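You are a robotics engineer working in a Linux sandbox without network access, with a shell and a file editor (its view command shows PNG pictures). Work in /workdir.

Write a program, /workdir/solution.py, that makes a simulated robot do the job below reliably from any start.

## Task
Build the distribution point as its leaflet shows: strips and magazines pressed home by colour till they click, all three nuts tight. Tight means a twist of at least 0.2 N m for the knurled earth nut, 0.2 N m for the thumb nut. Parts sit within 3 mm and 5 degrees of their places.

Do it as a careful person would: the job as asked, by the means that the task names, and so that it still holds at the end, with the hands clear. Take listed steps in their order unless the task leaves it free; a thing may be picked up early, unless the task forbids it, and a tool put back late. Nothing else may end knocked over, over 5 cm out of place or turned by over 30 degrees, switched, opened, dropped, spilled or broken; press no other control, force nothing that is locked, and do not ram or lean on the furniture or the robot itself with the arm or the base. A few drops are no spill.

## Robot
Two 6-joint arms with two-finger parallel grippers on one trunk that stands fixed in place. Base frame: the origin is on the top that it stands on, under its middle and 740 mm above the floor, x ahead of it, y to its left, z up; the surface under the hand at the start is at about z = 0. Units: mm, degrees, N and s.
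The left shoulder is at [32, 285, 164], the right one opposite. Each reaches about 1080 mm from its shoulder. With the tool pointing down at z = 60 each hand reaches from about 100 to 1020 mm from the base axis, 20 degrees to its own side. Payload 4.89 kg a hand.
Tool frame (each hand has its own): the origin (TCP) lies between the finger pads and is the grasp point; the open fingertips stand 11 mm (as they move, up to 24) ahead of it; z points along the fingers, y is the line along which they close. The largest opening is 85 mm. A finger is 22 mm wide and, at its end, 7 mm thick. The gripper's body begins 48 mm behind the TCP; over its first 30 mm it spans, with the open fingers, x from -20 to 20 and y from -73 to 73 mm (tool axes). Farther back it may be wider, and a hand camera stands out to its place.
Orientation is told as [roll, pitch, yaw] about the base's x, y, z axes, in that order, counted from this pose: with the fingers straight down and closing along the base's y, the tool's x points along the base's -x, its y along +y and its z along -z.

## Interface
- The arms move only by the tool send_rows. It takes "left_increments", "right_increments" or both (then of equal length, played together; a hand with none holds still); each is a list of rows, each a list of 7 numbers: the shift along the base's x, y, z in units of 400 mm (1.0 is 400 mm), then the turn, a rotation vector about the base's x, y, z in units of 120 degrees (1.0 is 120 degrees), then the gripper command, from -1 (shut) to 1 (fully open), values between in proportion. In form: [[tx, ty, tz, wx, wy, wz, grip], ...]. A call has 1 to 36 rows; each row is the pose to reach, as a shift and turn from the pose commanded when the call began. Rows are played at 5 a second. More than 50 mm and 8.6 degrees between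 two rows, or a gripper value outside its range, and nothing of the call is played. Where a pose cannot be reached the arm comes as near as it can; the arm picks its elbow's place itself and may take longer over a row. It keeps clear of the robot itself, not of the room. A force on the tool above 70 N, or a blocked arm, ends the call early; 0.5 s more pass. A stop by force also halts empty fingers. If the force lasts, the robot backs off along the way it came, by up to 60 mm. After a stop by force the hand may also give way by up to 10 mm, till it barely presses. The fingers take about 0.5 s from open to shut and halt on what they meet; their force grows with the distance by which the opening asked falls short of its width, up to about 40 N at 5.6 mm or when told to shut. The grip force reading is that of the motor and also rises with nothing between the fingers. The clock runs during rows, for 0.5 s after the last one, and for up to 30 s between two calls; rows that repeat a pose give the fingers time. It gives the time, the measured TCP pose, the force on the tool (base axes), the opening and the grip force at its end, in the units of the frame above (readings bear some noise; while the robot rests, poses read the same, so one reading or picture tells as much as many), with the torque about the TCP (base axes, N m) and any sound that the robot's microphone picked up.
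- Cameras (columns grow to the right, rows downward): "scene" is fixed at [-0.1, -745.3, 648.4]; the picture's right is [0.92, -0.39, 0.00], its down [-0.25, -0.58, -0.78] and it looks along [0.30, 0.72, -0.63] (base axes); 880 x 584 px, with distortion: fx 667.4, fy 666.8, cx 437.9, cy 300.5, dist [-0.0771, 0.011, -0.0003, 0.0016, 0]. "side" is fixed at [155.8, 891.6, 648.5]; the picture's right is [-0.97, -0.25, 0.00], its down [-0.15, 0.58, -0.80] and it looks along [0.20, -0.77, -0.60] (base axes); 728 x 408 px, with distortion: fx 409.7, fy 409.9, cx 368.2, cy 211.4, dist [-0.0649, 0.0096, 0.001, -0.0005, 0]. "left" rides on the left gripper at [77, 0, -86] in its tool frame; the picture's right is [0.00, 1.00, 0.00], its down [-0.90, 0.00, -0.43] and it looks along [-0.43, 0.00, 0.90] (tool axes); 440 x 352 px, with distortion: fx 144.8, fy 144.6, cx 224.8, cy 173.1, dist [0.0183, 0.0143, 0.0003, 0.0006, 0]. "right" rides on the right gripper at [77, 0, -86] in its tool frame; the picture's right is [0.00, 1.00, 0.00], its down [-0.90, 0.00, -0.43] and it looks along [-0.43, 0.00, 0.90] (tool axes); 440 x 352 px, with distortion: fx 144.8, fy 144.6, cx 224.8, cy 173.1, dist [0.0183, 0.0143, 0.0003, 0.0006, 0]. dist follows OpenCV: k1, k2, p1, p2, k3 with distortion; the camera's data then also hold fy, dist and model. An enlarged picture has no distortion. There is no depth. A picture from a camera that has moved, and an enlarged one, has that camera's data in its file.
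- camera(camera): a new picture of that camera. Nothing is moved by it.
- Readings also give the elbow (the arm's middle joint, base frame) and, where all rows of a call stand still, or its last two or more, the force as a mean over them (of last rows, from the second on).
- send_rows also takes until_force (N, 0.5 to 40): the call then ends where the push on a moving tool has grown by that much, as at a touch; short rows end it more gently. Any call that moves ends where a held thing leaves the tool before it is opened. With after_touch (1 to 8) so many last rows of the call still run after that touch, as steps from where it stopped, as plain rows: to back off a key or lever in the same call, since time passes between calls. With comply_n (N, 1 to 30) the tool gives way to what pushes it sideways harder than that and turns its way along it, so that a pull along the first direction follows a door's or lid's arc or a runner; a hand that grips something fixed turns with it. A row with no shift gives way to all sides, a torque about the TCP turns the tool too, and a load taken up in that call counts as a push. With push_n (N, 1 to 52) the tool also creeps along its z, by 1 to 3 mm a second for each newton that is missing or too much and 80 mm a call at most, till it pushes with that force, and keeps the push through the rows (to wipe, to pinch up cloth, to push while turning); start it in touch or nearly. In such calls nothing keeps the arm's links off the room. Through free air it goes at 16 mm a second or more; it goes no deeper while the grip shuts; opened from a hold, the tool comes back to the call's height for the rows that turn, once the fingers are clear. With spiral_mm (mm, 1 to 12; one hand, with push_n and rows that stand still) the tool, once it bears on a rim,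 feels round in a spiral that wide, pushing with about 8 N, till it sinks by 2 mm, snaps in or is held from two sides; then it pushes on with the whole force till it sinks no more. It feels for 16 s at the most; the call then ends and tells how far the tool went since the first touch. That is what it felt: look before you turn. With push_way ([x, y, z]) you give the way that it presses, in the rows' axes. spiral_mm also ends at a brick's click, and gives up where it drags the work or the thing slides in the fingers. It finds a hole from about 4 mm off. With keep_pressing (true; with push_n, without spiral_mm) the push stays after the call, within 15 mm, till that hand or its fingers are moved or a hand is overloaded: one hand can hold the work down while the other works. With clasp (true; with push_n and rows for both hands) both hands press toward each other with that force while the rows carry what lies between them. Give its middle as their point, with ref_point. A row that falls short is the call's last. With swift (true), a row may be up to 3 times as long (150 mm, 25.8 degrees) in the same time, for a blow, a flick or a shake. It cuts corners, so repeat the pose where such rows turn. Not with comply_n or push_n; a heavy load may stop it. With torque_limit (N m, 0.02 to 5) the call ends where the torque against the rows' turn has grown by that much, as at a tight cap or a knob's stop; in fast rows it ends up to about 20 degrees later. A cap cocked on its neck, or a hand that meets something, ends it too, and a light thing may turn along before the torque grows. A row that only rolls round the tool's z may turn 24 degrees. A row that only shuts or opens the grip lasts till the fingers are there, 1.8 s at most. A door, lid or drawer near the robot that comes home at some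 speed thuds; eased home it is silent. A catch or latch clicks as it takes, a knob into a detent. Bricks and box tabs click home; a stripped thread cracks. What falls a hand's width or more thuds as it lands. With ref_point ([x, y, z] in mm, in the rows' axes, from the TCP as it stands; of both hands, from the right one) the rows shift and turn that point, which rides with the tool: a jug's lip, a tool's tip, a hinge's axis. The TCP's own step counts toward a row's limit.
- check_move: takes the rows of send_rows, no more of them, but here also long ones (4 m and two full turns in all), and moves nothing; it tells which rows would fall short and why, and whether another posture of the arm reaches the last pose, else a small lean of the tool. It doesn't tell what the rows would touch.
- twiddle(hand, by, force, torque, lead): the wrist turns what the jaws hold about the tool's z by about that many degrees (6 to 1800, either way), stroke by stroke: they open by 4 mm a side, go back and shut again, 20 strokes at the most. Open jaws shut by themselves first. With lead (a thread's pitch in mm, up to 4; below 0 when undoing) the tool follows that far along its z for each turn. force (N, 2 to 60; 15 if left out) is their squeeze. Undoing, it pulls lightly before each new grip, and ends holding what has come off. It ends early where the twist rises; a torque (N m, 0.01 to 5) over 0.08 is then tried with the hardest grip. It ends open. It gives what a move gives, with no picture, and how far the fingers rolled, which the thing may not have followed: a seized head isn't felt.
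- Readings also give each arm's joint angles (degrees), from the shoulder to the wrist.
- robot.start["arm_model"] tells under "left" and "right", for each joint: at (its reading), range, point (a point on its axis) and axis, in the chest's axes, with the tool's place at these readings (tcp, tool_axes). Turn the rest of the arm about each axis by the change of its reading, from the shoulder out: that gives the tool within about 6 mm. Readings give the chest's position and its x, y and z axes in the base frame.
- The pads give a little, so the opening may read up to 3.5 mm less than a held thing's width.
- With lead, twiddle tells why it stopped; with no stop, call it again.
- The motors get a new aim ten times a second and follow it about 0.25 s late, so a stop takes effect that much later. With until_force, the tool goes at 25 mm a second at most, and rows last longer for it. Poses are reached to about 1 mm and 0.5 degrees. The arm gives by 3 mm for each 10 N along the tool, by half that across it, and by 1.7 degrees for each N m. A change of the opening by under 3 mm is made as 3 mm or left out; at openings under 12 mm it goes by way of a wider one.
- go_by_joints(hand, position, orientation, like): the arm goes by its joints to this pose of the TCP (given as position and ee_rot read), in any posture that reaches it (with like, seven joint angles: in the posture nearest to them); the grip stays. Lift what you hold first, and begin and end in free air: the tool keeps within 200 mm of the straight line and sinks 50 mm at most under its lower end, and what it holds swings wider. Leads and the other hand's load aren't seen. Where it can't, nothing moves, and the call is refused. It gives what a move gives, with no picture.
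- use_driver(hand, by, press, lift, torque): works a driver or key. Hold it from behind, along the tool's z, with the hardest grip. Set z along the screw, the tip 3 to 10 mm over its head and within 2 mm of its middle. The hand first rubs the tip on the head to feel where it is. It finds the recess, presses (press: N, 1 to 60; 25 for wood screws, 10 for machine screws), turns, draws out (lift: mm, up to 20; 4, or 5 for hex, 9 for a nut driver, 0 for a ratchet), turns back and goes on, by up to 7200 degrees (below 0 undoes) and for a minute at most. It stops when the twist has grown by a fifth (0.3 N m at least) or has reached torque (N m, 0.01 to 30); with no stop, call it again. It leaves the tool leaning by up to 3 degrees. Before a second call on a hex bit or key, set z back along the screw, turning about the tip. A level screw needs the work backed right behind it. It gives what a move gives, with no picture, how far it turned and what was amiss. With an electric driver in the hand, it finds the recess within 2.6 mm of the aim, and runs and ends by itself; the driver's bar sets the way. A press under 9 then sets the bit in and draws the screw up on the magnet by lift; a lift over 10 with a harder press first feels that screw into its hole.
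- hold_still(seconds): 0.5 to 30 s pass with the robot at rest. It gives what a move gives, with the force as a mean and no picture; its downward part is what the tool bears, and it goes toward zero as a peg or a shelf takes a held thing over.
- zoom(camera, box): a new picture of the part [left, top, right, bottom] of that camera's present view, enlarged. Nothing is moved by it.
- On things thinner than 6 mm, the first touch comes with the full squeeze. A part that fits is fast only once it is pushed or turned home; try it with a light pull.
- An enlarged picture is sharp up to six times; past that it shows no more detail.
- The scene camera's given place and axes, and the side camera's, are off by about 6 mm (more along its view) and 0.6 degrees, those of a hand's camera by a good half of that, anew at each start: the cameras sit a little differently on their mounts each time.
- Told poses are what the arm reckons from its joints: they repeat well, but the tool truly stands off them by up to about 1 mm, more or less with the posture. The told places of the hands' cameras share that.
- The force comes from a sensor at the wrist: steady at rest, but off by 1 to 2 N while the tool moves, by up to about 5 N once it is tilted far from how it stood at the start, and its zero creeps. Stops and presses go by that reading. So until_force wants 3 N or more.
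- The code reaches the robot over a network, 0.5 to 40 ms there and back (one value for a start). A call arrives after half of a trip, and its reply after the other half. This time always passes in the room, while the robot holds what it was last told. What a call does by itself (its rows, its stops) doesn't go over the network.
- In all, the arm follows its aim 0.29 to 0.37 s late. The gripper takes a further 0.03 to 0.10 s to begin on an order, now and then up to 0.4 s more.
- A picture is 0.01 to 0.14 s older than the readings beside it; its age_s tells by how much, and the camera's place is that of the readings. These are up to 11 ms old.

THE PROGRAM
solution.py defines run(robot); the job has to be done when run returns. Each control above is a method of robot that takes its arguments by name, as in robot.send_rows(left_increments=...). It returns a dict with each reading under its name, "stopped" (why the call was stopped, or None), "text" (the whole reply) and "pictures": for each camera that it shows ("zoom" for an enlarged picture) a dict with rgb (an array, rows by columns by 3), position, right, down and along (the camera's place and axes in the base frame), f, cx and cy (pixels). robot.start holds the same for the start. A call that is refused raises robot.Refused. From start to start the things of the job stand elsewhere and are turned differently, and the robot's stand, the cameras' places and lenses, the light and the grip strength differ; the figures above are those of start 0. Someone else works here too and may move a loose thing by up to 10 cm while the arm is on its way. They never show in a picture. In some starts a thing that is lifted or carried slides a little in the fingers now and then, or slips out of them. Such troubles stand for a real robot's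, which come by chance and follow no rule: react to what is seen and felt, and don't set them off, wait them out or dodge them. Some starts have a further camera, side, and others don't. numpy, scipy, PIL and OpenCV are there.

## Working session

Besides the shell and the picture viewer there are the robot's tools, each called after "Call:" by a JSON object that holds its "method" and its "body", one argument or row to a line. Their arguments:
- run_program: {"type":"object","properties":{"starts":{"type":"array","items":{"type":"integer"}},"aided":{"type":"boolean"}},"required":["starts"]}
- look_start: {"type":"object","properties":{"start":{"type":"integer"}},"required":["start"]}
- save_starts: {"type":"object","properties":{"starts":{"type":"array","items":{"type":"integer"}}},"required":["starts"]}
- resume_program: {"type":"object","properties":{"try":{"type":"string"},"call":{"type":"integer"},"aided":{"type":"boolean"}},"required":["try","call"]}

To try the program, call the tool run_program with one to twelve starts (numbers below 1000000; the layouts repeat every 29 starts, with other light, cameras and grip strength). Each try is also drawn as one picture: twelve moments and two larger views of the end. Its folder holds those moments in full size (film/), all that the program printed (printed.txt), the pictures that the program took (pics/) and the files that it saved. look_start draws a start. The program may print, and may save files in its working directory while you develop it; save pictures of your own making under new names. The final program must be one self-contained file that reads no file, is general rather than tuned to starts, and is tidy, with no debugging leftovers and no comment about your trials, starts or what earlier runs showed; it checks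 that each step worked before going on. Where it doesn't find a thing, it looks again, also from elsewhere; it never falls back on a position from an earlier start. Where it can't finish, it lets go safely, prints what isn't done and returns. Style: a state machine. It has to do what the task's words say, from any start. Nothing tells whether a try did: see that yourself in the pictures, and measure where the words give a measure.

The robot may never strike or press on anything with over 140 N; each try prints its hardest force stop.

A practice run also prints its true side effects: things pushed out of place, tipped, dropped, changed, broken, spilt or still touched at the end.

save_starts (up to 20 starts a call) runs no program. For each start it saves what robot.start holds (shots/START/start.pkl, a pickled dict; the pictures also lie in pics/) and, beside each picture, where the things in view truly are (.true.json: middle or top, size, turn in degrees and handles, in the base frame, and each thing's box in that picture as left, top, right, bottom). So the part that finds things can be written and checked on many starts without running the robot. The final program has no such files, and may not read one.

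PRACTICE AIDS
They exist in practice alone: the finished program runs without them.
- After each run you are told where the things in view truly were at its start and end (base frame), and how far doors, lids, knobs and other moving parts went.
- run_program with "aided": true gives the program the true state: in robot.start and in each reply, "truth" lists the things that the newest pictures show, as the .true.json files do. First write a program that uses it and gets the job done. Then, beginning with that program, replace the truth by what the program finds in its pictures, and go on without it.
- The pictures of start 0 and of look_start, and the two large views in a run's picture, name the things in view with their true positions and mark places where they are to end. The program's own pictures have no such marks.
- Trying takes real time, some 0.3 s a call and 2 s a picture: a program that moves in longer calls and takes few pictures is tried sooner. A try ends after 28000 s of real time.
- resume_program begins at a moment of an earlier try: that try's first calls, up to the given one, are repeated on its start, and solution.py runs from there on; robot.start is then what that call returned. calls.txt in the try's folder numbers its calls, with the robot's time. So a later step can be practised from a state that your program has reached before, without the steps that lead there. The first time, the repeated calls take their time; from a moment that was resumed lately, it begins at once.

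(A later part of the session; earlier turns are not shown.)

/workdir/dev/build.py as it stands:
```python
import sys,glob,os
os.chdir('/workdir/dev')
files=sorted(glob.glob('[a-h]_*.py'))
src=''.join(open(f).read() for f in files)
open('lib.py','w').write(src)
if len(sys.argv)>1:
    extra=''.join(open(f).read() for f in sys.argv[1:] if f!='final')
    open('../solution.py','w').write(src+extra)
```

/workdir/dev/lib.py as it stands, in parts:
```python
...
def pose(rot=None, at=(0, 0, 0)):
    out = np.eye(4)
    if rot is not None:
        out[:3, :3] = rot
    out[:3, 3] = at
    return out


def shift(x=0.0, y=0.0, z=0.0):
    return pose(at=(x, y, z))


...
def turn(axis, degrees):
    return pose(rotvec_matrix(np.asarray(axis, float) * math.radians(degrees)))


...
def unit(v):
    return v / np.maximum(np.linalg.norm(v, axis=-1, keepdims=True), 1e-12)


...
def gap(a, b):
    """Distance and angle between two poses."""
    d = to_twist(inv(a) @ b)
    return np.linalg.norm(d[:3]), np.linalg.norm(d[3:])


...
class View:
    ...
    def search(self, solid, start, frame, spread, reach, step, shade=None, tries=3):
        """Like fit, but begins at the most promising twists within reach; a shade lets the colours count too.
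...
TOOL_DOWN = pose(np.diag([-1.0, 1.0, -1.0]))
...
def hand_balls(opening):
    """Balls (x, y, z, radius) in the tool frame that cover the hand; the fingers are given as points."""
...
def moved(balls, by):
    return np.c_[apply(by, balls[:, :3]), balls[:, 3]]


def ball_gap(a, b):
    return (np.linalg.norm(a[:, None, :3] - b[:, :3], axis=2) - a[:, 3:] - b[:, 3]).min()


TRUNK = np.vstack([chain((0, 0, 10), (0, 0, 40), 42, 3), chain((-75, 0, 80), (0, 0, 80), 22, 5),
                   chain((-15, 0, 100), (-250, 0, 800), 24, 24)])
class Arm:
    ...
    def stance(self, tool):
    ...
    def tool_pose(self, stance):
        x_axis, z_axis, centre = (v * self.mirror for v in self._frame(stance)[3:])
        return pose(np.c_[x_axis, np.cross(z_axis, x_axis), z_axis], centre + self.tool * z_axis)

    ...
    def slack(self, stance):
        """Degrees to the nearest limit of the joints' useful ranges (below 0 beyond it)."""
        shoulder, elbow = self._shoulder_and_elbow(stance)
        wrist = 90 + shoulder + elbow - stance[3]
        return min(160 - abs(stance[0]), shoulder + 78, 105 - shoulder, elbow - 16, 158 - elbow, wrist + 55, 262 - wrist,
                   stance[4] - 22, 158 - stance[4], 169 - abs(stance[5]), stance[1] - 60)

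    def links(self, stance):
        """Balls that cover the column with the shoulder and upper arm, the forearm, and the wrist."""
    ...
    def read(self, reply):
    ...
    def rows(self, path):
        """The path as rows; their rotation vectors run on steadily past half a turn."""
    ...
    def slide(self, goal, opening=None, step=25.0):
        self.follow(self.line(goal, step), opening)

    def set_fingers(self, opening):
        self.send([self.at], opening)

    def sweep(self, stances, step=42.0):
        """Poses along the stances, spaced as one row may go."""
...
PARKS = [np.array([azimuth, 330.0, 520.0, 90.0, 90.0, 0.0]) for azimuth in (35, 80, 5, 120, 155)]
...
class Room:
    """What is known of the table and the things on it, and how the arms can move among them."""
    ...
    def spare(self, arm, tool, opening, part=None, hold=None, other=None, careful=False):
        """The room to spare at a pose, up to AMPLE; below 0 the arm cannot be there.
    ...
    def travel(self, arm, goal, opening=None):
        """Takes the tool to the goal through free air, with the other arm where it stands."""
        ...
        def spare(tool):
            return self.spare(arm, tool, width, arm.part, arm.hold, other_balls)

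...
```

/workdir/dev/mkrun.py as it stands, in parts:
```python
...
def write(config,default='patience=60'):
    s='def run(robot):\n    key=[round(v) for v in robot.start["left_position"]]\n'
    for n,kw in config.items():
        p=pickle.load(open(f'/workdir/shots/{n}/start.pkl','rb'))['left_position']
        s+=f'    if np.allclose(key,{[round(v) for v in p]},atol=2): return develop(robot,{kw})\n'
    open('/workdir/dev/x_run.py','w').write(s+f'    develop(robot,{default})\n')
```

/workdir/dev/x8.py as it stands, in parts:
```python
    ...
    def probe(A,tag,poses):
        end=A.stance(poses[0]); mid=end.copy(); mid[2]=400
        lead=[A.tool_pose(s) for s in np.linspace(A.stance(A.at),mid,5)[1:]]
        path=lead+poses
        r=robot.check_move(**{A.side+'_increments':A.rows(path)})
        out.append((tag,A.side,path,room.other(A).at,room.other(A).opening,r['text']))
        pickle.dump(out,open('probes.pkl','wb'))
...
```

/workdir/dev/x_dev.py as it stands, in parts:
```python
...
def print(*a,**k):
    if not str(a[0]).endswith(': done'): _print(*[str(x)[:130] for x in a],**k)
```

```bash
cd /workdir; grep -h "check_move" runs/02[0-3]*/log.txt | grep -v "every row is in reach" | sed 's/.*-> //' | cut -c1-700 | awk 'NR%12==1' | head -8; echo; grep -h "check_move" runs/02[0-3]*/log.txt | grep -v "every row is in reach" | wc -l; grep -h "check_move" runs/02[0-3]*/log.txt | wc -l; grep -ho "row [0-9]*: [a-z][^;]*;" runs/0*/log.txt | sed 's/row [0-9]*: //' | sort | uniq -c | sort -rn | head; cat dev/q1.py
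```

```text
left hand would fall short: row 12, 13 (row 12: the arm would meet the robot's body; short by 10.0 mm and 1.0 degrees; no clear posture reaches the last pose from here; it does with the tool turned by [-14.0, -6.0, 0.0] degrees about the base axes)
left hand would fall short: row 23, 24, 25, 26, 27, 28, 29, 30 (row 23: the arm would meet the robot's body; short by 63.0 mm and 1.0 degrees; another posture of the arm reaches the last pose)
left hand would fall short: row 28, 29, 30 (row 28: the arm would meet the robot's body; short by 31.0 mm and 0.0 degrees; another posture of the arm reaches the last pose)
left hand would fall short: row 28, 29, 30 (row 28: the arm would meet the robot's body; short by 13.0 mm and 0.0 degrees; another posture of the arm reaches the last pose)
left hand would fall short: row 19, 20, 21, 22 (row 19: the arm would meet the robot's body; short by 15.0 mm and 0.0 degrees; another posture of the arm reaches the last pose)
left hand would fall short: row 28, 29, 30 (row 28: the arm would meet the robot's body; short by 32.0 mm and 0.0 degrees; another posture of the arm reaches the last pose)
left hand would fall short: row 28, 29, 30 (row 28: the arm would meet the robot's body; short by 13.0 mm and 0.0 degrees; another posture of the arm reaches the last pose)

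82
1124
    118 the arm would meet the robot's body;
     52 the arm would meet the other arm;
     15 joint 6 at its end (1 is at the shoulder);
from dv import *
NAMES={'distribution case':'case','cable grommet':'grommet','earth bar':'bar','case cover':'cover','terminal strip':'strip','arrester magazine':'magazine','knurled earth nut':'earth nut','thumb nut':'thumb nut'}
class Fake:
    def __init__(s,st): s.start=st; s.rows=0
def fake_room(s,rng):
    R=Room(Fake(pickle.load(open(f'/workdir/shots/{s}/start.pkl','rb'))))
    for a in R.arms:
        a.can_play=lambda path:True
        def follow(path,opening=None,a=a):
            a.at=path[-1]; a.robot.rows+=len(path)+3.5
            if opening is not None: a.opening=opening
        a.follow=follow
    tr=truth(s); rng.shuffle(tr); bare=np.ones_like(R.bare); leaf=[t for t in tr if 'leaflet' in t['name']]
    if not any('distribution' in t['name'] for t in leaf): leaf.append({'centre':[630,[t for t in tr if t['name']=='distribution case'][0]['centre'][1]],'size':[420,193]})
    bare[R.cells[...,0]>min(t['centre'][0] for t in leaf)+120]=0
    for t in leaf: bare[(R.cells[...,0]>t['centre'][0]-100)&(abs(R.cells[...,1]-t['centre'][1])<t['size'][0]/2+5)]=0
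    R.note_bare(bare)
    for t in tr:
        k=NAMES.get(t['name'])
        th=next((x for x in R.things if k and x.name.endswith(k) and x.pose is None),None)
        if th: th.pose=on_table(*t['centre'][:2],t['yaw'])@th.resting(Z if t['tilt']<45 else Y*rng.choice([1,-1]))
    return R
if __name__=='__main__':
  for s in map(int,sys.argv[2:]):
    t0=time.time(); R=fake_room(s,np.random.default_rng(int(sys.argv[1])+s)); busy=R.arms[0]; log=[]
    for a in R.arms: a.at=shift(z=450-a.at[2,3])@a.at
    try:
        R.travel(R.arms[1],R.arms[1].tool_pose(PARKS[0]))
        for p in R.parts:
          if p.pose is None: log.append(p.name+' unseen'); continue
          if len(sys.argv[1])>1 and p.kind is not COVER: p.pose=on_table(*apply(p.pose,p.middle)[:2],heading(p.pose))@p.resting(p.kind.rests[-1 if sys.argv[1]=='10' else 1])
          for again in range(5):
            w=R.best_pick(p,p.pose,busy,collections.Counter())
            if not w: log.append(f'{p.name} NOPICK {p.pose[:2,3].round()}'); p.pose=None; break
            a=w.arm; g=w.grip; T=p.pose@g; busy=a
            R.make_way(a,[T,T@shift(z=-HOVER)]); R.travel(a,T@shift(z=-HOVER),w.opening)
            a.part,a.hold=p,p.squared(inv(g)); a.opening=p.width(a.hold); p.pose=None; a.at=shift(z=lift_of(p))@T
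            lean=math.degrees(math.acos(min(1,-T[2,2]))); note=a.side[0]+(f'L{lean:.0f}' if lean>1 else '')+('n' if w.opening-a.opening<12 else '')
            while p.kind.snaps and not p.can_go_in(a.hold):
                Mt=R.meetings(a)
                if not Mt: note+=' NOMEET'; break
                m,given,g=Mt[0]; b=R.other(a); R.make_way(a,[given]); R.travel(a,given); T=given@a.hold@g
                R.travel(b,T@shift(z=-HOVER),40); b.at=T; b.part,b.hold,b.opening=p,inv(g),p.width(inv(g)); a.part=a.hold=None; a.opening=48; a.at=given@shift(z=-HOVER)
                a=busy=b; note+=f'>{m:.0f}'
            S=R.seat_options(a,p,a.hold) if p.can_go_in(a.hold) else []
            if S:
                T=R.case.pose@p.seat@turn(Z,S[0][1])@inv(a.hold); H=R.hover_over(a,T,p,a.hold)[0]
                R.make_way(a,[T,H]); R.travel(a,H); p.seated=True; a.part=a.hold=None; log.append(note+f'/{S[0][0]:.0f}'); break
            T=R.best_spot(a,0)@inv(a.hold); H=shift(z=lift_of(p))@T; R.make_way(a,[T,H]); R.travel(a,H); p.pose=R.settled(p,T@a.hold); a.part=a.hold=None; log.append(note+'v')
    except Trouble as e: log.append(f'TROUBLE {p.name} {e}')
    print(s,'cpu',round(time.time()-t0),'s',round(R.arms[0].robot.rows/5),' '.join(log),flush=True)
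```

```bash
cd /workdir/dev; cat > x_probe.py <<'E'

import pickle,re,time
def run(robot):
    room=Room(robot); out=[]; rng=np.random.default_rng(int(robot.start['left_position'][0]))
    for arm in room.arms: arm.slide(shift(z=max(0.0, 420 - arm.at[2, 3])) @ arm.at, 20, step=45)
    t0=time.time()
    for arm in room.arms:
        other=room.other(arm)
        room.travel(other,other.tool_pose(PARKS[3])); room.travel(arm,arm.tool_pose(PARKS[0]),20); s=arm.mirror[1]
        n=0
        while n<330:
            if n==270: arm.set_fingers(85)
            mode=n%3
            if mode==0: c=np.array([60,420*s]); r=rng.uniform(90,220); a=rng.uniform(-110,60)*s
            elif mode==1: c=np.array([60,-420*s]); r=rng.uniform(90,260); a=rng.uniform(-40,100)*s
            else: c=np.zeros(2); r=rng.uniform(40,200); a=rng.uniform(-100,100)
            d=np.array([math.cos(math.radians(a)),math.sin(math.radians(a))]); p=c+r*d
            tool=shift(*p,rng.uniform(15,150))@turn(Z,rng.uniform(0,360))@turn(Y,rng.choice([0,0,15,-15,30,-30,45,-45]))@TOOL_DOWN
            way=np.r_[rng.uniform(0.5,1)*(d+[0.7,0]),0.3]; way=unit(way)*120
            line=[pose(at=way*k)@tool for k in np.linspace(1,0,25)]
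            line=list(itertools.takewhile(lambda t:arm.slack(arm.stance(t))>0,line))
            if len(line)<15 or room.spare(arm,line[0],20)<-5 or min(room.spare(arm,t,20,careful=True) for t in line[-1:])>8 and rng.random()<0.8: continue
            S=arm.stance(line[0]); up=S.copy(); up[2]=max(S[2]+100,450); up[1]=max(S[1],330)
            if np.abs(np.diff([arm.stance(t)[5] for t in line])).max()>30: continue
            pre=[arm.tool_pose(x) for x in arm.sweep([arm.stance(arm.at),up,S])]; pre=[pre[i] for i in np.unique(np.linspace(0,len(pre)-2,10).round().astype(int))]
            try: text=robot.check_move(**{arm.side+'_increments':arm.rows(pre+line)})['text']
            except robot.Refused as e: text='REFUSED '+str(e)
            out.append(dict(side=arm.side,pre=len(pre),path=pre+line,text=text,other=other.at,opening=arm.opening,mode=mode)); n+=1
        print(arm.side,time.time()-t0)
        arm.set_fingers(20)
        pickle.dump((out,{k:v for k,v in robot.start.items()}),open('probe.pkl','wb'))
E
python3 build.py x_probe.py
```

```text
(no output)
```

Call:
{"method": "run_program", "body": {
  "starts": [0,5]
}}

```text
start 0: the program ran to its end; ended at 68 s after 682 calls; force stops 0; side effects: none; picture: runs/024_start0/film.png
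truly, at the start (base frame, mm): distribution case middle [280.0, 115.0, 49.0], turned -90.0 degrees; cable grommet middle [413.0, -28.0, 10.0], turned -111.0 degrees; cable grommet middle [428.0, -139.0, 10.0], turned -69.0 degrees; earth bar middle [351.0, -311.0, 6.0], turned -60.0 degrees; case cover middle [280.0, 391.0, 38.0], turned 147.0 degrees; terminal strip middle [329.0, -95.0, 16.0], turned -98.0 degrees; arrester magazine middle [201.0, -259.0, 14.0], turned 9.0 degrees; terminal strip middle [124.0, -95.0, 10.0], turned 31.0 degrees; arrester magazine middle [295.0, -198.0, 14.0], turned 12.0 degrees; terminal strip middle [254.0, -92.0, 16.0], turned -90.0 degrees; arrester magazine middle [250.0, -378.0, 11.0], turned 160.0 degrees; knurled earth nut middle [445.0, 23.0, 8.0], turned -93.0 degrees; thumb nut middle [445.0, 139.0, 8.0], turned 150.0 degrees; thumb nut middle [420.0, 85.0, 8.0], turned -108.0 degrees; distribution point leaflet middle [588.0, 117.0, 133.0], turned -90.0 degrees
truly, at the end (base frame, mm): distribution case middle [280.0, 115.0, 49.0], turned -90.0 degrees; cable grommet middle [413.0, -28.0, 10.0], turned -111.0 degrees; cable grommet middle [428.0, -139.0, 10.0], turned -69.0 degrees; earth bar middle [351.0, -311.0, 6.0], turned -60.0 degrees; case cover middle [280.0, 391.0, 38.0], turned 147.0 degrees; terminal strip middle [329.0, -95.0, 16.0], turned -98.0 degrees; arrester magazine middle [201.0, -259.0, 14.0], turned 9.0 degrees; terminal strip middle [124.0, -95.0, 10.0], turned 31.0 degrees; arrester magazine middle [295.0, -198.0, 14.0], turned 12.0 degrees; terminal strip middle [254.0, -92.0, 16.0], turned -90.0 degrees; arrester magazine middle [250.0, -378.0, 11.0], turned 160.0 degrees; knurled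 earth nut middle [445.0, 23.0, 8.0], turned -93.0 degrees; thumb nut middle [445.0, 139.0, 8.0], turned 150.0 degrees; thumb nut middle [420.0, 85.0, 8.0], turned -108.0 degrees; white kit box left back ear middle [-17.0, -791.0, 1.0], turned to 0.0 degrees (shut 90.0, open 0.0)
truly, parts that move: white kit box left back ear turns from 90 (shut) to 0 (open) degrees: 0 at the start, 0 to 0 on the way, 0 at the end
right 321.8530128002167
left 660.7464554309845

start 5: the program ran to its end; ended at 46 s after 677 calls; force stops 0; side effects: none; picture: runs/024_start5/film.png
truly, at the start (base frame, mm): distribution case middle [260.0, 115.0, 49.0], turned -92.0 degrees; cable grommet middle [404.0, -59.0, 10.0], turned -71.0 degrees; cable grommet middle [375.0, -312.0, 10.0], turned -163.0 degrees; earth bar middle [403.0, -154.0, 6.0], turned -63.0 degrees; case cover middle [284.0, 390.0, 38.0], turned 66.0 degrees; terminal strip middle [344.0, -107.0, 16.0], turned -88.0 degrees; arrester magazine middle [161.0, -265.0, 14.0], turned 7.0 degrees; terminal strip middle [151.0, -90.0, 10.0], turned -177.0 degrees; arrester magazine middle [256.0, -188.0, 14.0], turned 2.0 degrees; terminal strip middle [256.0, -85.0, 16.0], turned -79.0 degrees; arrester magazine middle [308.0, -370.0, 11.0], turned -108.0 degrees; knurled earth nut middle [399.0, 13.0, 8.0], turned 74.0 degrees; thumb nut middle [400.0, 193.0, 8.0], turned -130.0 degrees; thumb nut middle [407.0, 109.0, 8.0], turned 107.0 degrees; distribution point leaflet middle [578.0, 84.0, 133.0], turned -91.0 degrees
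truly, at the end (base frame, mm): distribution case middle [260.0, 115.0, 49.0], turned -92.0 degrees; cable grommet middle [404.0, -59.0, 10.0], turned -71.0 degrees; cable grommet middle [375.0, -312.0, 10.0], turned -163.0 degrees; earth bar middle [403.0, -154.0, 6.0], turned -63.0 degrees; case cover middle [284.0, 390.0, 38.0], turned 66.0 degrees; terminal strip middle [344.0, -107.0, 16.0], turned -88.0 degrees; arrester magazine middle [161.0, -265.0, 14.0], turned 7.0 degrees; terminal strip middle [151.0, -90.0, 10.0], turned -177.0 degrees; arrester magazine middle [256.0, -188.0, 14.0], turned 2.0 degrees; terminal strip middle [256.0, -85.0, 16.0], turned -79.0 degrees; arrester magazine middle [308.0, -370.0, 11.0], turned -108.0 degrees; knurled earth nut middle [399.0, 13.0, 8.0], turned 74.0 degrees; thumb nut middle [400.0, 193.0, 8.0], turned -130.0 degrees; thumb nut middle [407.0, 109.0, 8.0], turned 107.0 degrees; white kit box left back ear middle [-17.0, -791.0, 1.0], turned to 0.0 degrees (shut 90.0, open 0.0)
truly, parts that move: white kit box left back ear turns from 90 (shut) to 0 (open) degrees: 0 at the start, 0 to 0 on the way, 0 at the end
right 335.32392859458923
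left 645.8805186748505
```

```bash
cd /workdir/dev; python3 build.py; cat > k1.py <<'E'
from lib import *
import pickle,re
class Fake:
    def __init__(s,st): s.start=st
def load():
    D=[]
    for run in ('024_start0','024_start5'):
        out,st=pickle.load(open(f'/workdir/runs/{run}/probe.pkl','rb')); R=Room(Fake(st))
        for o in out:
            arm=R.arms[o['side']=='left']; o['arm']=arm; o['R']=R; t=o['text']
            m=re.search(r'would fall short: row ([0-9, ]+)\(row (\d+): ([^;]*); short by ([0-9.]+) mm and ([0-9.]+) deg',t)
            o['rows']=[int(x) for x in m.group(1).split(',')] if m else []
            o['why']=m.group(3) if m else t[:40]; o['short']=float(m.group(4)) if m else 0
            D.append(o)
    return D
def parts(o,tool):
    arm=o['arm']; other=o['R'].other(arm); inner,fore,wrist=arm.links(arm.stance(tool)); hand=moved(hand_balls(round(o['opening'])),tool)
    oi=other.links(other.stance(o['other']))[0]
    A=dict(fing=hand[:-7][hand[:-7,3]==0],link=hand[:-7][hand[:-7,3]>0],body=hand[-7:-4],cam=hand[-4:-2],back=hand[-2:],wrist=wrist,fore=fore)
    B=dict(col=inner[:4],sh=inner[4:8],up=inner[8:],fore=fore,ocol=oi[:4],osh=oi[4:8],oup=oi[8:],t0=TRUNK[:3],t1=TRUNK[3:8],t2=TRUNK[8:])
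    g={a+'-'+b:ball_gap(x,y) for a,x in A.items() for b,y in B.items() if not (b=='fore' and a in('wrist','fore')) and not (a=='fore' and b in('up',))}
    return g
if __name__=='__main__':
    D=load(); print(collections.Counter((o['mode'],o['why'],bool(o['rows']) and o['rows'][0]<=o['pre']+1) for o in D))
    by=collections.defaultdict(list)
    for o in D:
        if o['rows'] and o['rows'][0]>o['pre']+1:
            k=o['rows'][0]-1; a,b=o['path'][k-1],o['path'][k]; f=min(1,o['short']/gap(a,b)[0]); t=b.copy(); t[:3,3]+=f*(a[:3,3]-b[:3,3])
            g=parts(o,t); n=min(g,key=g.get); by[n,o['why'][-9:]].append(g[n])
    for n,v in sorted(by.items()): print(n,len(v),np.percentile(v,[0,10,50,90,100]).round())
E
python3 k1.py
```

```text
Counter({(0, "the arm would meet the robot's body", False): 279, (2, "the arm would meet the robot's body", False): 220, (1, 'the arm would meet the other arm', True): 183, (2, 'every row is in reach', False): 162, (0, 'every row is in reach', False): 157, (1, 'joint 3 at its end (1 is at the shoulder)', True): 112, (1, 'every row is in reach', False): 108, (2, 'the arm would meet the other arm', True): 44, (1, "the arm would meet the robot's body", False): 29, (2, "the arm would meet the robot's body", True): 9, (1, 'the arm would meet the other arm', False): 5, (2, 'joint 3 at its end (1 is at the shoulder)', True): 5, (0, "the arm would meet the robot's body", True): 4, (1, "the arm would meet the robot's body", True): 3})
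('back-ocol', "ot's body") 1 [21. 21. 21. 21. 21.]
('back-ocol', 'other arm') 1 [14. 14. 14. 14. 14.]
('back-sh', "ot's body") 12 [22. 23. 27. 32. 38.]
('back-t0', "ot's body") 1 [12. 12. 12. 12. 12.]
('back-t1', "ot's body") 2 [11. 11. 12. 12. 13.]
('back-t2', "ot's body") 7 [ 1.  5.  8. 16. 19.]
('cam-fore', "ot's body") 7 [17. 17. 19. 21. 22.]
('cam-ocol', 'other arm') 1 [4. 4. 4. 4. 4.]
('cam-sh', "ot's body") 86 [ 6. 12. 17. 22. 38.]
('cam-t0', "ot's body") 9 [-11.  -7.   1.   8.  18.]
('cam-t1', "ot's body") 5 [ 0.  2.  6. 12. 14.]
('cam-t2', "ot's body") 36 [-16.  -3.   6.  12.  18.]
('fing-col', "ot's body") 6 [18. 22. 29. 36. 37.]
('fing-ocol', "ot's body") 1 [34. 34. 34. 34. 34.]
('fing-ocol', 'other arm') 1 [12. 12. 12. 12. 12.]
('fing-sh', "ot's body") 16 [18. 21. 27. 29. 30.]
('fing-t0', "ot's body") 21 [-4.  5. 10. 13. 24.]
('fing-t1', "ot's body") 3 [10. 11. 12. 13. 13.]
('fore-t2', "ot's body") 3 [26. 29. 41. 47. 48.]
('link-col', "ot's body") 3 [15. 15. 15. 20. 21.]
('link-ocol', "ot's body") 4 [19. 19. 20. 23. 24.]
('link-ocol', 'other arm') 1 [17. 17. 17. 17. 17.]
('link-oup', 'other arm') 1 [23. 23. 23. 23. 23.]
('link-sh', "ot's body") 151 [ 8. 16. 26. 33. 49.]
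('link-t0', "ot's body") 16 [-0.  4.  9. 13. 15.]
('link-t1', "ot's body") 12 [ 6.  6.  8. 11. 12.]
('link-t2', "ot's body") 38 [-12.  -5.   8.  15.  17.]
('wrist-t2', "ot's body") 88 [-14.  11.  19.  27.  33.]
```

```bash
cd /workdir/dev; cat > k2.py <<'E'
from k1 import *
from scipy.optimize import least_squares
D=load(); S=[]
for o in D:
    if o['rows'] and o['rows'][0]>o['pre']+1 and "body" in o['why']:
        k=o['rows'][0]-1; a,b=o['path'][k-1],o['path'][k]; f=min(1,o['short']/gap(a,b)[0]); t=b.copy(); t[:3,3]+=f*(a[:3,3]-b[:3,3]); S.append((o,t,1))
    elif not o['rows'] and 'reach' in o['why']: S.append((o,o['path'][-1],0))
def seg(P,a,b,r):
    a,b=np.asarray(a,float),np.asarray(b,float)
    if a.ndim==1: a,b=a[None],b[None]
    a,b=a[:,None],b[:,None]; d=b-a; t=np.clip(((P[...,:3]-a)*d).sum(-1)/np.maximum((d*d).sum(-1),1e-9),0,1)
    return np.linalg.norm(P[...,:3]-a-t[...,None]*d,axis=-1)-P[...,3]-r
T=np.array([t for o,t,_ in S]); lab=np.array([l for *_,l in S])
H=np.array([hand_balls(round(o['opening'])) for o,_,_ in S]); L=[o['arm'].links(o['arm'].stance(t)) for o,t,_ in S]
I=np.array([l[0] for l in L]); Fo=np.array([l[1] for l in L]); W=np.array([l[2] for l in L])
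O=np.array([o['R'].other(o['arm']).links(o['R'].other(o['arm']).stance(o['other']))[0] for o,_,_ in S])
names='ext rsh rcol t0r t0z t1r t1z t1x t2x t2z t2ex t2r camx camz camr backx backr linkr fingr wristr forer t0x'.split()
p0=np.array([148,61,68,42,40,22,80,-75,-15,100,-250,24,84,-104,24,-44,20,0,0,0,0,0.])
def gaps(p,detail=False):
    q=dict(zip(names,p)); h=H.copy(); fing=h[...,3]==0
    h[:,:-7,3]+=np.where(fing[:,:-7],q['fingr'],q['linkr']); h[:,-4]=q['camx'],0,q['camz'],q['camr']; h[:,-2:,0]=q['backx']; h[:,-2:,3]=q['backr']
    h[...,:3]=np.einsum('nij,nkj->nki',T[:,:3,:3],h[...,:3])+T[:,None,:3,3]
    P=np.concatenate([h,W+(0,0,0,q['wristr'])],1); PF=np.concatenate([P,Fo+(0,0,0,q['forer'])],1); PI=np.concatenate([PF,I[:,8:]],1)
    c=I[:,4,:3]; u=unit(I[:,7,:3]-c)
    g=dict(col=seg(P,I[:,0,:3],I[:,3,:3],q['rcol']),sh=seg(P,c,c+u*q['ext'],q['rsh']),up=seg(P,I[:,8,:3],I[:,16,:3],52),fore=seg(h,Fo[:,0,:3],Fo[:,-1,:3],42+q['forer']),
      ocol=seg(PF,O[:,0,:3],O[:,3,:3],q['rcol']),t0=seg(PI,(q['t0x'],0,0),(q['t0x'],0,q['t0z']),q['t0r']),t1=seg(PI,(q['t1x'],0,q['t1z']),(0,0,q['t1z']),q['t1r']),t2=seg(PI,(q['t2x'],0,q['t2z']),(q['t2ex'],0,800),q['t2r']))
    M=np.array([v.min(1) for v in g.values()])
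    return (M.min(0),np.array(list(g))[M.argmin(0)],np.array([v.argmin(1) for v in g.values()])[M.argmin(0),np.arange(len(S))]) if detail else M.min(0)
def res(p):
    e=gaps(p)-20; return np.r_[np.where(lab==1,e,np.minimum(e,0)),(p-p0)/12]
for p in (p0,least_squares(res,p0,loss='soft_l1',f_scale=3).x):
    print(dict(zip(names,p.round().tolist()))); g,w,i=gaps(p,True)
    for n in np.unique(w): 
        m=(w==n)&(lab==1); f=(w==n)&(lab==0)
        print('  ',n,m.sum(),np.percentile(g[m],[0,10,50,90,100]).round() if m.any() else '','feasible min',np.sort(g[f])[:4].round())
e=g-20
for k in np.argsort(-np.abs(np.where(lab==1,e,np.minimum(e,0))))[:25]:
    o,t,l=S[k]; print(l,o['side'],o['mode'],w[k],i[k],round(g[k]),t[:3,3].round(),t[:3,2].round(1),o['arm'].stance(t).round())
E
python3 k2.py
```

```text
{'ext': 148.0, 'rsh': 61.0, 'rcol': 68.0, 't0r': 42.0, 't0z': 40.0, 't1r': 22.0, 't1z': 80.0, 't1x': -75.0, 't2x': -15.0, 't2z': 100.0, 't2ex': -250.0, 't2r': 24.0, 'camx': 84.0, 'camz': -104.0, 'camr': 24.0, 'backx': -44.0, 'backr': 20.0, 'linkr': 0.0, 'fingr': 0.0, 'wristr': 0.0, 'forer': 0.0, 't0x': 0.0}
   col 8 [15. 16. 27. 35. 35.] feasible min [14. 16. 18. 25.]
   fore 7 [17. 17. 19. 21. 22.] feasible min [17. 17. 17. 17.]
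   ocol 6 [18. 18. 21. 28. 33.] feasible min [ 5.  5.  8. 12.]
   sh 237 [ 4. 13. 21. 29. 33.] feasible min [ 5.  7. 11. 14.]
   t0 46 [-11.  -1.   9.  13.  18.] feasible min [-4.  3.  3.  5.]
   t1 20 [ 0.  6.  9. 13. 14.] feasible min [ 4. 10. 11. 12.]
   t2 204 [-17.   0.  13.  25.  32.] feasible min [-10.  -2.   2.   3.]
   up 0  feasible min [34. 35. 35. 35.]
{'ext': 138.0, 'rsh': 68.0, 'rcol': 70.0, 't0r': 34.0, 't0z': 30.0, 't1r': 12.0, 't1z': 84.0, 't1x': -75.0, 't2x': -7.0, 't2z': 102.0, 't2ex': -177.0, 't2r': 4.0, 'camx': 75.0, 'camz': -106.0, 'camr': 21.0, 'backx': -27.0, 'backr': 31.0, 'linkr': -3.0, 'fingr': -1.0, 'wristr': -2.0, 'forer': 6.0, 't0x': -0.0}
   col 7 [16. 18. 27. 34. 34.] feasible min [13. 15. 25. 40.]
   fore 7 [19. 19. 22. 23. 25.] feasible min [19. 19. 19. 19.]
   ocol 6 [19. 19. 22. 28. 32.] feasible min [ 6. 13. 16. 18.]
   sh 246 [ 0. 15. 20. 25. 28.] feasible min [2. 6. 9. 9.]
   t0 34 [ 8. 15. 21. 23. 27.] feasible min [11. 17. 20. 20.]
   t1 40 [15. 17. 20. 23. 27.] feasible min [18. 19. 20. 21.]
   t2 188 [ 7. 16. 20. 25. 33.] feasible min [10. 18. 18. 19.]
   up 0  feasible min [37. 38. 38. 38.]
1 left 0 sh 70 0 [205. 371. 123.] [ 0.   0.3 -1. ] [  11.  110.  192.   84.  104. -112.]
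0 left 0 sh 70 2 [167. 357. 108.] [ 0.   0.5 -0.9] [-21. 162. 153. 101. 118. -68.]
1 right 0 sh 69 3 [ 165. -463.  138.] [-0.4 -0.2 -0.9] [ 36. 166. 184. 105. 116. 121.]
1 right 0 sh 70 4 [  66. -298.   79.] [ 0.4 -0.3 -0.9] [-77. 168. 124. 103. 117. 117.]
1 left 0 sh 70 5 [176. 398. 103.] [-0.3  0.4 -0.9] [  4. 175. 148. 106. 116. -57.]
1 right 0 sh 33 5 [ 166. -298.  100.] [ 0.1 -0.2 -1. ] [ -22.  133.  170.   87.  105. -100.]
1 left 0 col 4 34 [193. 419.  65.] [-0.5  0.5 -0.7] [  3. 248.  72. 124. 121. 142.]
0 left 1 ocol 70 6 [  70. -274.  144.] [ 0.5  0.2 -0.9] [-88. 734. 189. 101. 118. 112.]
0 right 0 sh 33 6 [ 223. -433.   91.] [-0.1 -0.2 -1. ] [ 31. 136. 161.  88. 105. -99.]
1 right 0 col 41 34 [  28. -295.   48.] [ 0.3 -0.4 -0.9] [-84. 204.  94. 112. 111. 137.]
1 right 0 sh 77 6 [ 156. -336.   79.] [-0.5 -0.2 -0.9] [  0. 206. 125. 118. 102. -21.]
1 right 0 t2 112 33 [ 242. -501.  149.] [ 0.  0. -1.] [ 66. 147. 227.  90.  90. 139.]
1 left 0 sh 70 7 [189. 323. 109.] [ 0.1  0.2 -1. ] [ -10.  133.  179.   87.  105. -101.]
1 right 0 t2 112 33 [ 240. -500.  134.] [ 0.  0. -1.] [ 67. 145. 212.  90.  90.  41.]
1 left 0 sh 77 7 [247. 470. 108.] [ 0.  0. -1.] [ 59. 140. 186.  90.  90. -39.]
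1 left 2 t2 77 7 [ 60.  73. 125.] [ 0.2  0.1 -1. ] [-78. 352. 195.  93. 105. 103.]
1 left 1 ocol 16 32 [ 104. -301.   76.] [-0.2 -0.7 -0.7] [-67. 547.  83.  52.  64. 151.]
1 left 2 t2 77 8 [76. 27. 76.] [ 0.3 -0.  -1. ] [-77. 368. 146.  86. 104.  73.]
1 right 2 t0 4 8 [ 25. -49.  75.] [ 0.  0. -1.] [-74. 348. 154.  90.  90.  -3.]
0 left 0 sh 77 9 [135. 265.  40.] [-0.1  0.2 -1. ] [-27. 192. 110. 103.  97. -28.]
0 left 0 sh 33 9 [189. 314.  94.] [ 0.1  0.2 -1. ] [-13. 134. 164.  86. 104.  74.]
1 left 0 t2 113 31 [289. 522. 108.] [ 0.3  0.1 -1. ] [ 73. 134. 178.  83.  77. 119.]
0 left 0 sh 69 10 [174. 425. 147.] [-0.4  0.3 -0.9] [ 22. 181. 192. 109. 113. -49.]
1 right 0 sh 33 10 [ 293. -291.   88.] [ 0.1  0.5 -0.9] [  36.  169.  133.  105.   64. -121.]
1 left 0 sh 33 10 [207. 401. 130.] [ 0.1  0.5 -0.9] [ -1. 126. 175.  84. 119.  78.]
```

```bash
cd /workdir/dev; cat > k3.py <<'E'
from k1 import *
st=pickle.load(open('/workdir/shots/20/start.pkl','rb')); R=Room(Fake(st))
def tp(p,r): return pose(Rotation.from_euler('xyz',r,degrees=True).as_matrix(),p)@TOOL_DOWN
o=dict(arm=R.arms[1],R=R,opening=15,other=tp([11.5,-772.9,441.8],[0.2,0,-120.1]))
g=parts(o,tp([204.2,-387.7,49.8],[1.2,-45,-73.3])); print(sorted((round(v),k) for k,v in g.items())[:5], R.arms[1].stance(tp([204.2,-387.7,49.8],[1.2,-45,-73.3])).round())
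o=dict(arm=R.arms[0],R=R,opening=15,other=R.arms[1].tool_pose(PARKS[0]))
g=parts(o,tp([248.6,-451.2,89],[0,-30.5,91.7])); print(sorted((round(v),k) for k,v in g.items())[:5])
E
python3 k3.py; python3 sl.py 023_start20 0 2 j | head -3 | cut -c1-300
```

```text
[(19, 'link-ocol'), (39, 'link-osh'), (49, 'back-osh'), (53, 'body-ocol'), (56, 'body-osh')] [-70. 637.  57.  45.  89.  -2.]
[(30, 'back-sh'), (31, 'link-sh'), (41, 'back-up'), (41, 'fing-sh'), (41, 'link-up')]
STATE begin earth bar right t=0 call=0 way=None
#1 R {right: 5r [0,0,127.7,0,0,0,1]} -> t2.3; p[387.8,-500.2,420]; r[-0.1,-0.1,0.1]; F[0.2,0.3,-0.7]; M[-0.05,0.02,-0.01]; w85.3; ff0.0; joint angles: [-37.1,-23.3,0,97.4,74.2,90.1,-37.2]
#2 L {left: 5r [0,0,126.1,0,0,0,1]} -> t4.0; p[383.8,-57.5,420.2]; r[0,0,0]; F[0.2,-0.6,-0.5]; M[0.07,0.02,-0.01]; w85.3; ff0.0; joint angles: [42.4,10.5,0,67.7,78.2,90,42.5]
```

View /workdir/runs/023_start20/film.png

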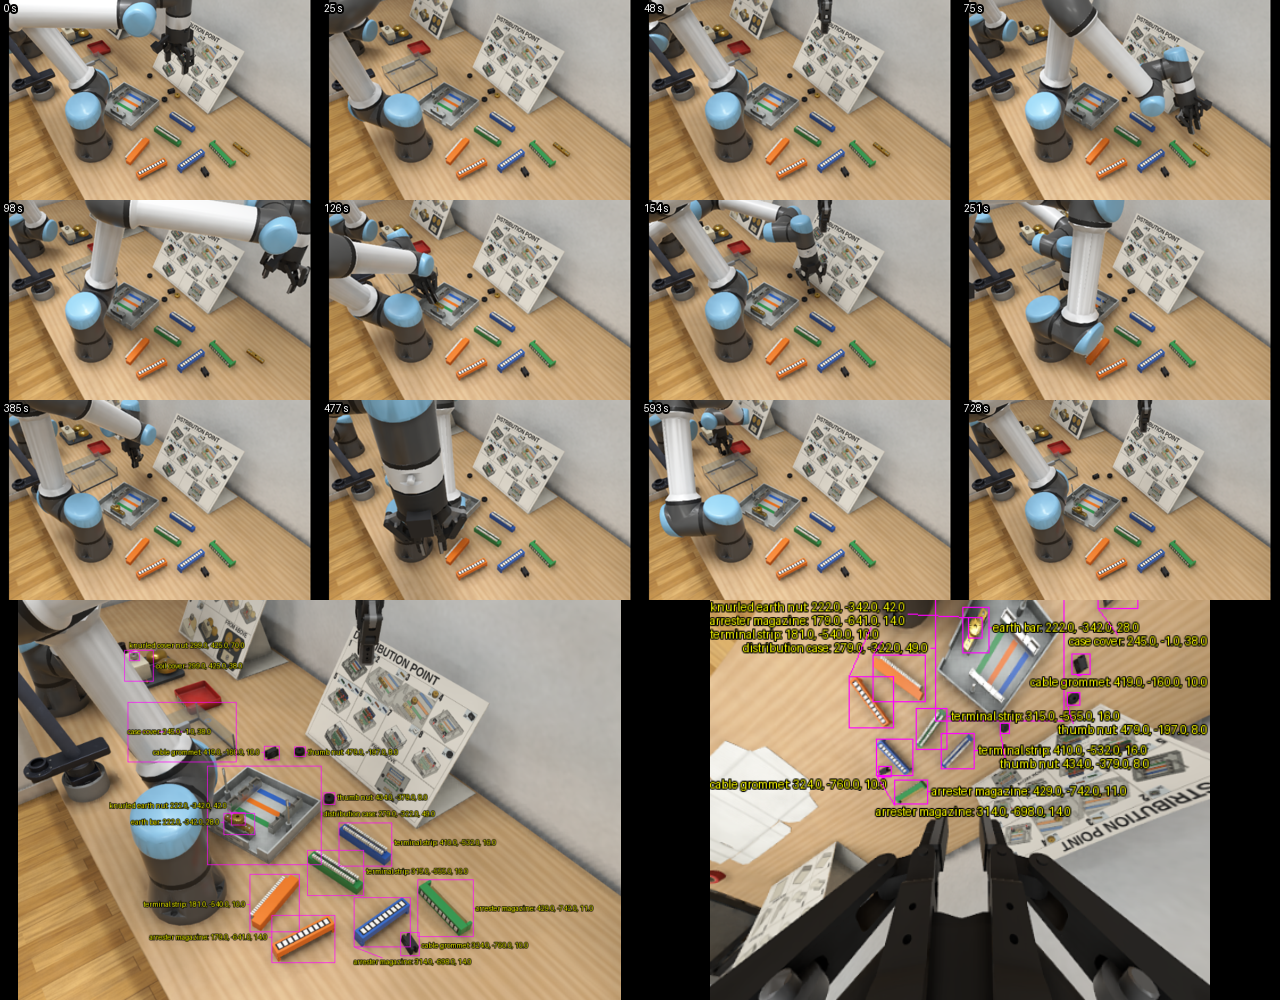

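```bash
cd /workdir/dev; python3 - <<'E'
s=open('k2.py').read()
s=s.replace("forer t0x'","forer t0x baser basez bodyr'").replace("0,0,0,0,0.])","0,0,0,0,0.,78,70,0])")
s=s.replace("h[:,-2:,3]=q['backr']","h[:,-2:,3]=q['backr']; h[:,-6:-4,3]+=q['bodyr']")
s=s.replace("      ocol=","      base=np.minimum(seg(P,I[:,0,:3]*(1,1,0),I[:,0,:3]*(1,1,0)+(0,0,q['basez']),q['baser']),seg(P,O[:,0,:3]*(1,1,0),O[:,0,:3]*(1,1,0)+(0,0,q['basez']),q['baser'])),ocol=")
s=s.replace("for p in (p0,least","for p in (least").replace("f_scale=3).x):","f_scale=3).x,):").replace("[:25]","[:0]")
s=s.replace("def seg(","""def tp(p,r): return pose(Rotation.from_euler('xyz',r,degrees=True).as_matrix(),p)@TOOL_DOWN
R=D[0]['R']
S+=[(dict(arm=R.arms[1],R=R,opening=15,other=tp([11.5,-772.9,441.8],[0.2,0,-120.1])),tp([204.2,-387.7,49.8],[1.2,-45,-73.3]),1)]*3
S+=[(dict(arm=R.arms[0],R=R,opening=15,other=R.arms[1].tool_pose(PARKS[0])),tp([248.6,-451.2,89],[0,-30.5,91.7]),1)]*3
def seg(""")
s+="print(g[-6:],w[-6:],i[-6:])\n"
open('k2.py','w').write(s)
E
python3 k2.py
```

```text
{'ext': 139.0, 'rsh': 71.0, 'rcol': 47.0, 't0r': 38.0, 't0z': 29.0, 't1r': 15.0, 't1z': 84.0, 't1x': -75.0, 't2x': -6.0, 't2z': 102.0, 't2ex': -177.0, 't2r': 6.0, 'camx': 76.0, 'camz': -107.0, 'camr': 18.0, 'backx': -23.0, 'backr': 32.0, 'linkr': -5.0, 'fingr': -4.0, 'wristr': -5.0, 'forer': 7.0, 't0x': -1.0, 'baser': 80.0, 'basez': 64.0, 'bodyr': -6.0}
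   base 17 [11. 16. 20. 27. 28.] feasible min [ 6. 17. 24. 27.]
   fore 6 [19. 19. 22. 24. 25.] feasible min [19. 19. 19. 19.]
   ocol 0  feasible min [31. 43. 52. 53.]
   sh 247 [ 0. 14. 20. 25. 28.] feasible min [2. 6. 9. 9.]
   t0 33 [ 9. 15. 21. 23. 27.] feasible min [11. 18. 20. 21.]
   t1 41 [15. 17. 20. 23. 27.] feasible min [18. 18. 20. 21.]
   t2 190 [ 8. 16. 20. 25. 31.] feasible min [12. 18. 19. 19.]
   up 0  feasible min [59. 61. 67. 77.]
[18.30397896 18.30397896 18.30397896 21.95913631 21.95913631 21.95913631] ['base' 'base' 'base' 'sh' 'sh' 'sh'] [70 70 70 79 79 79]
```

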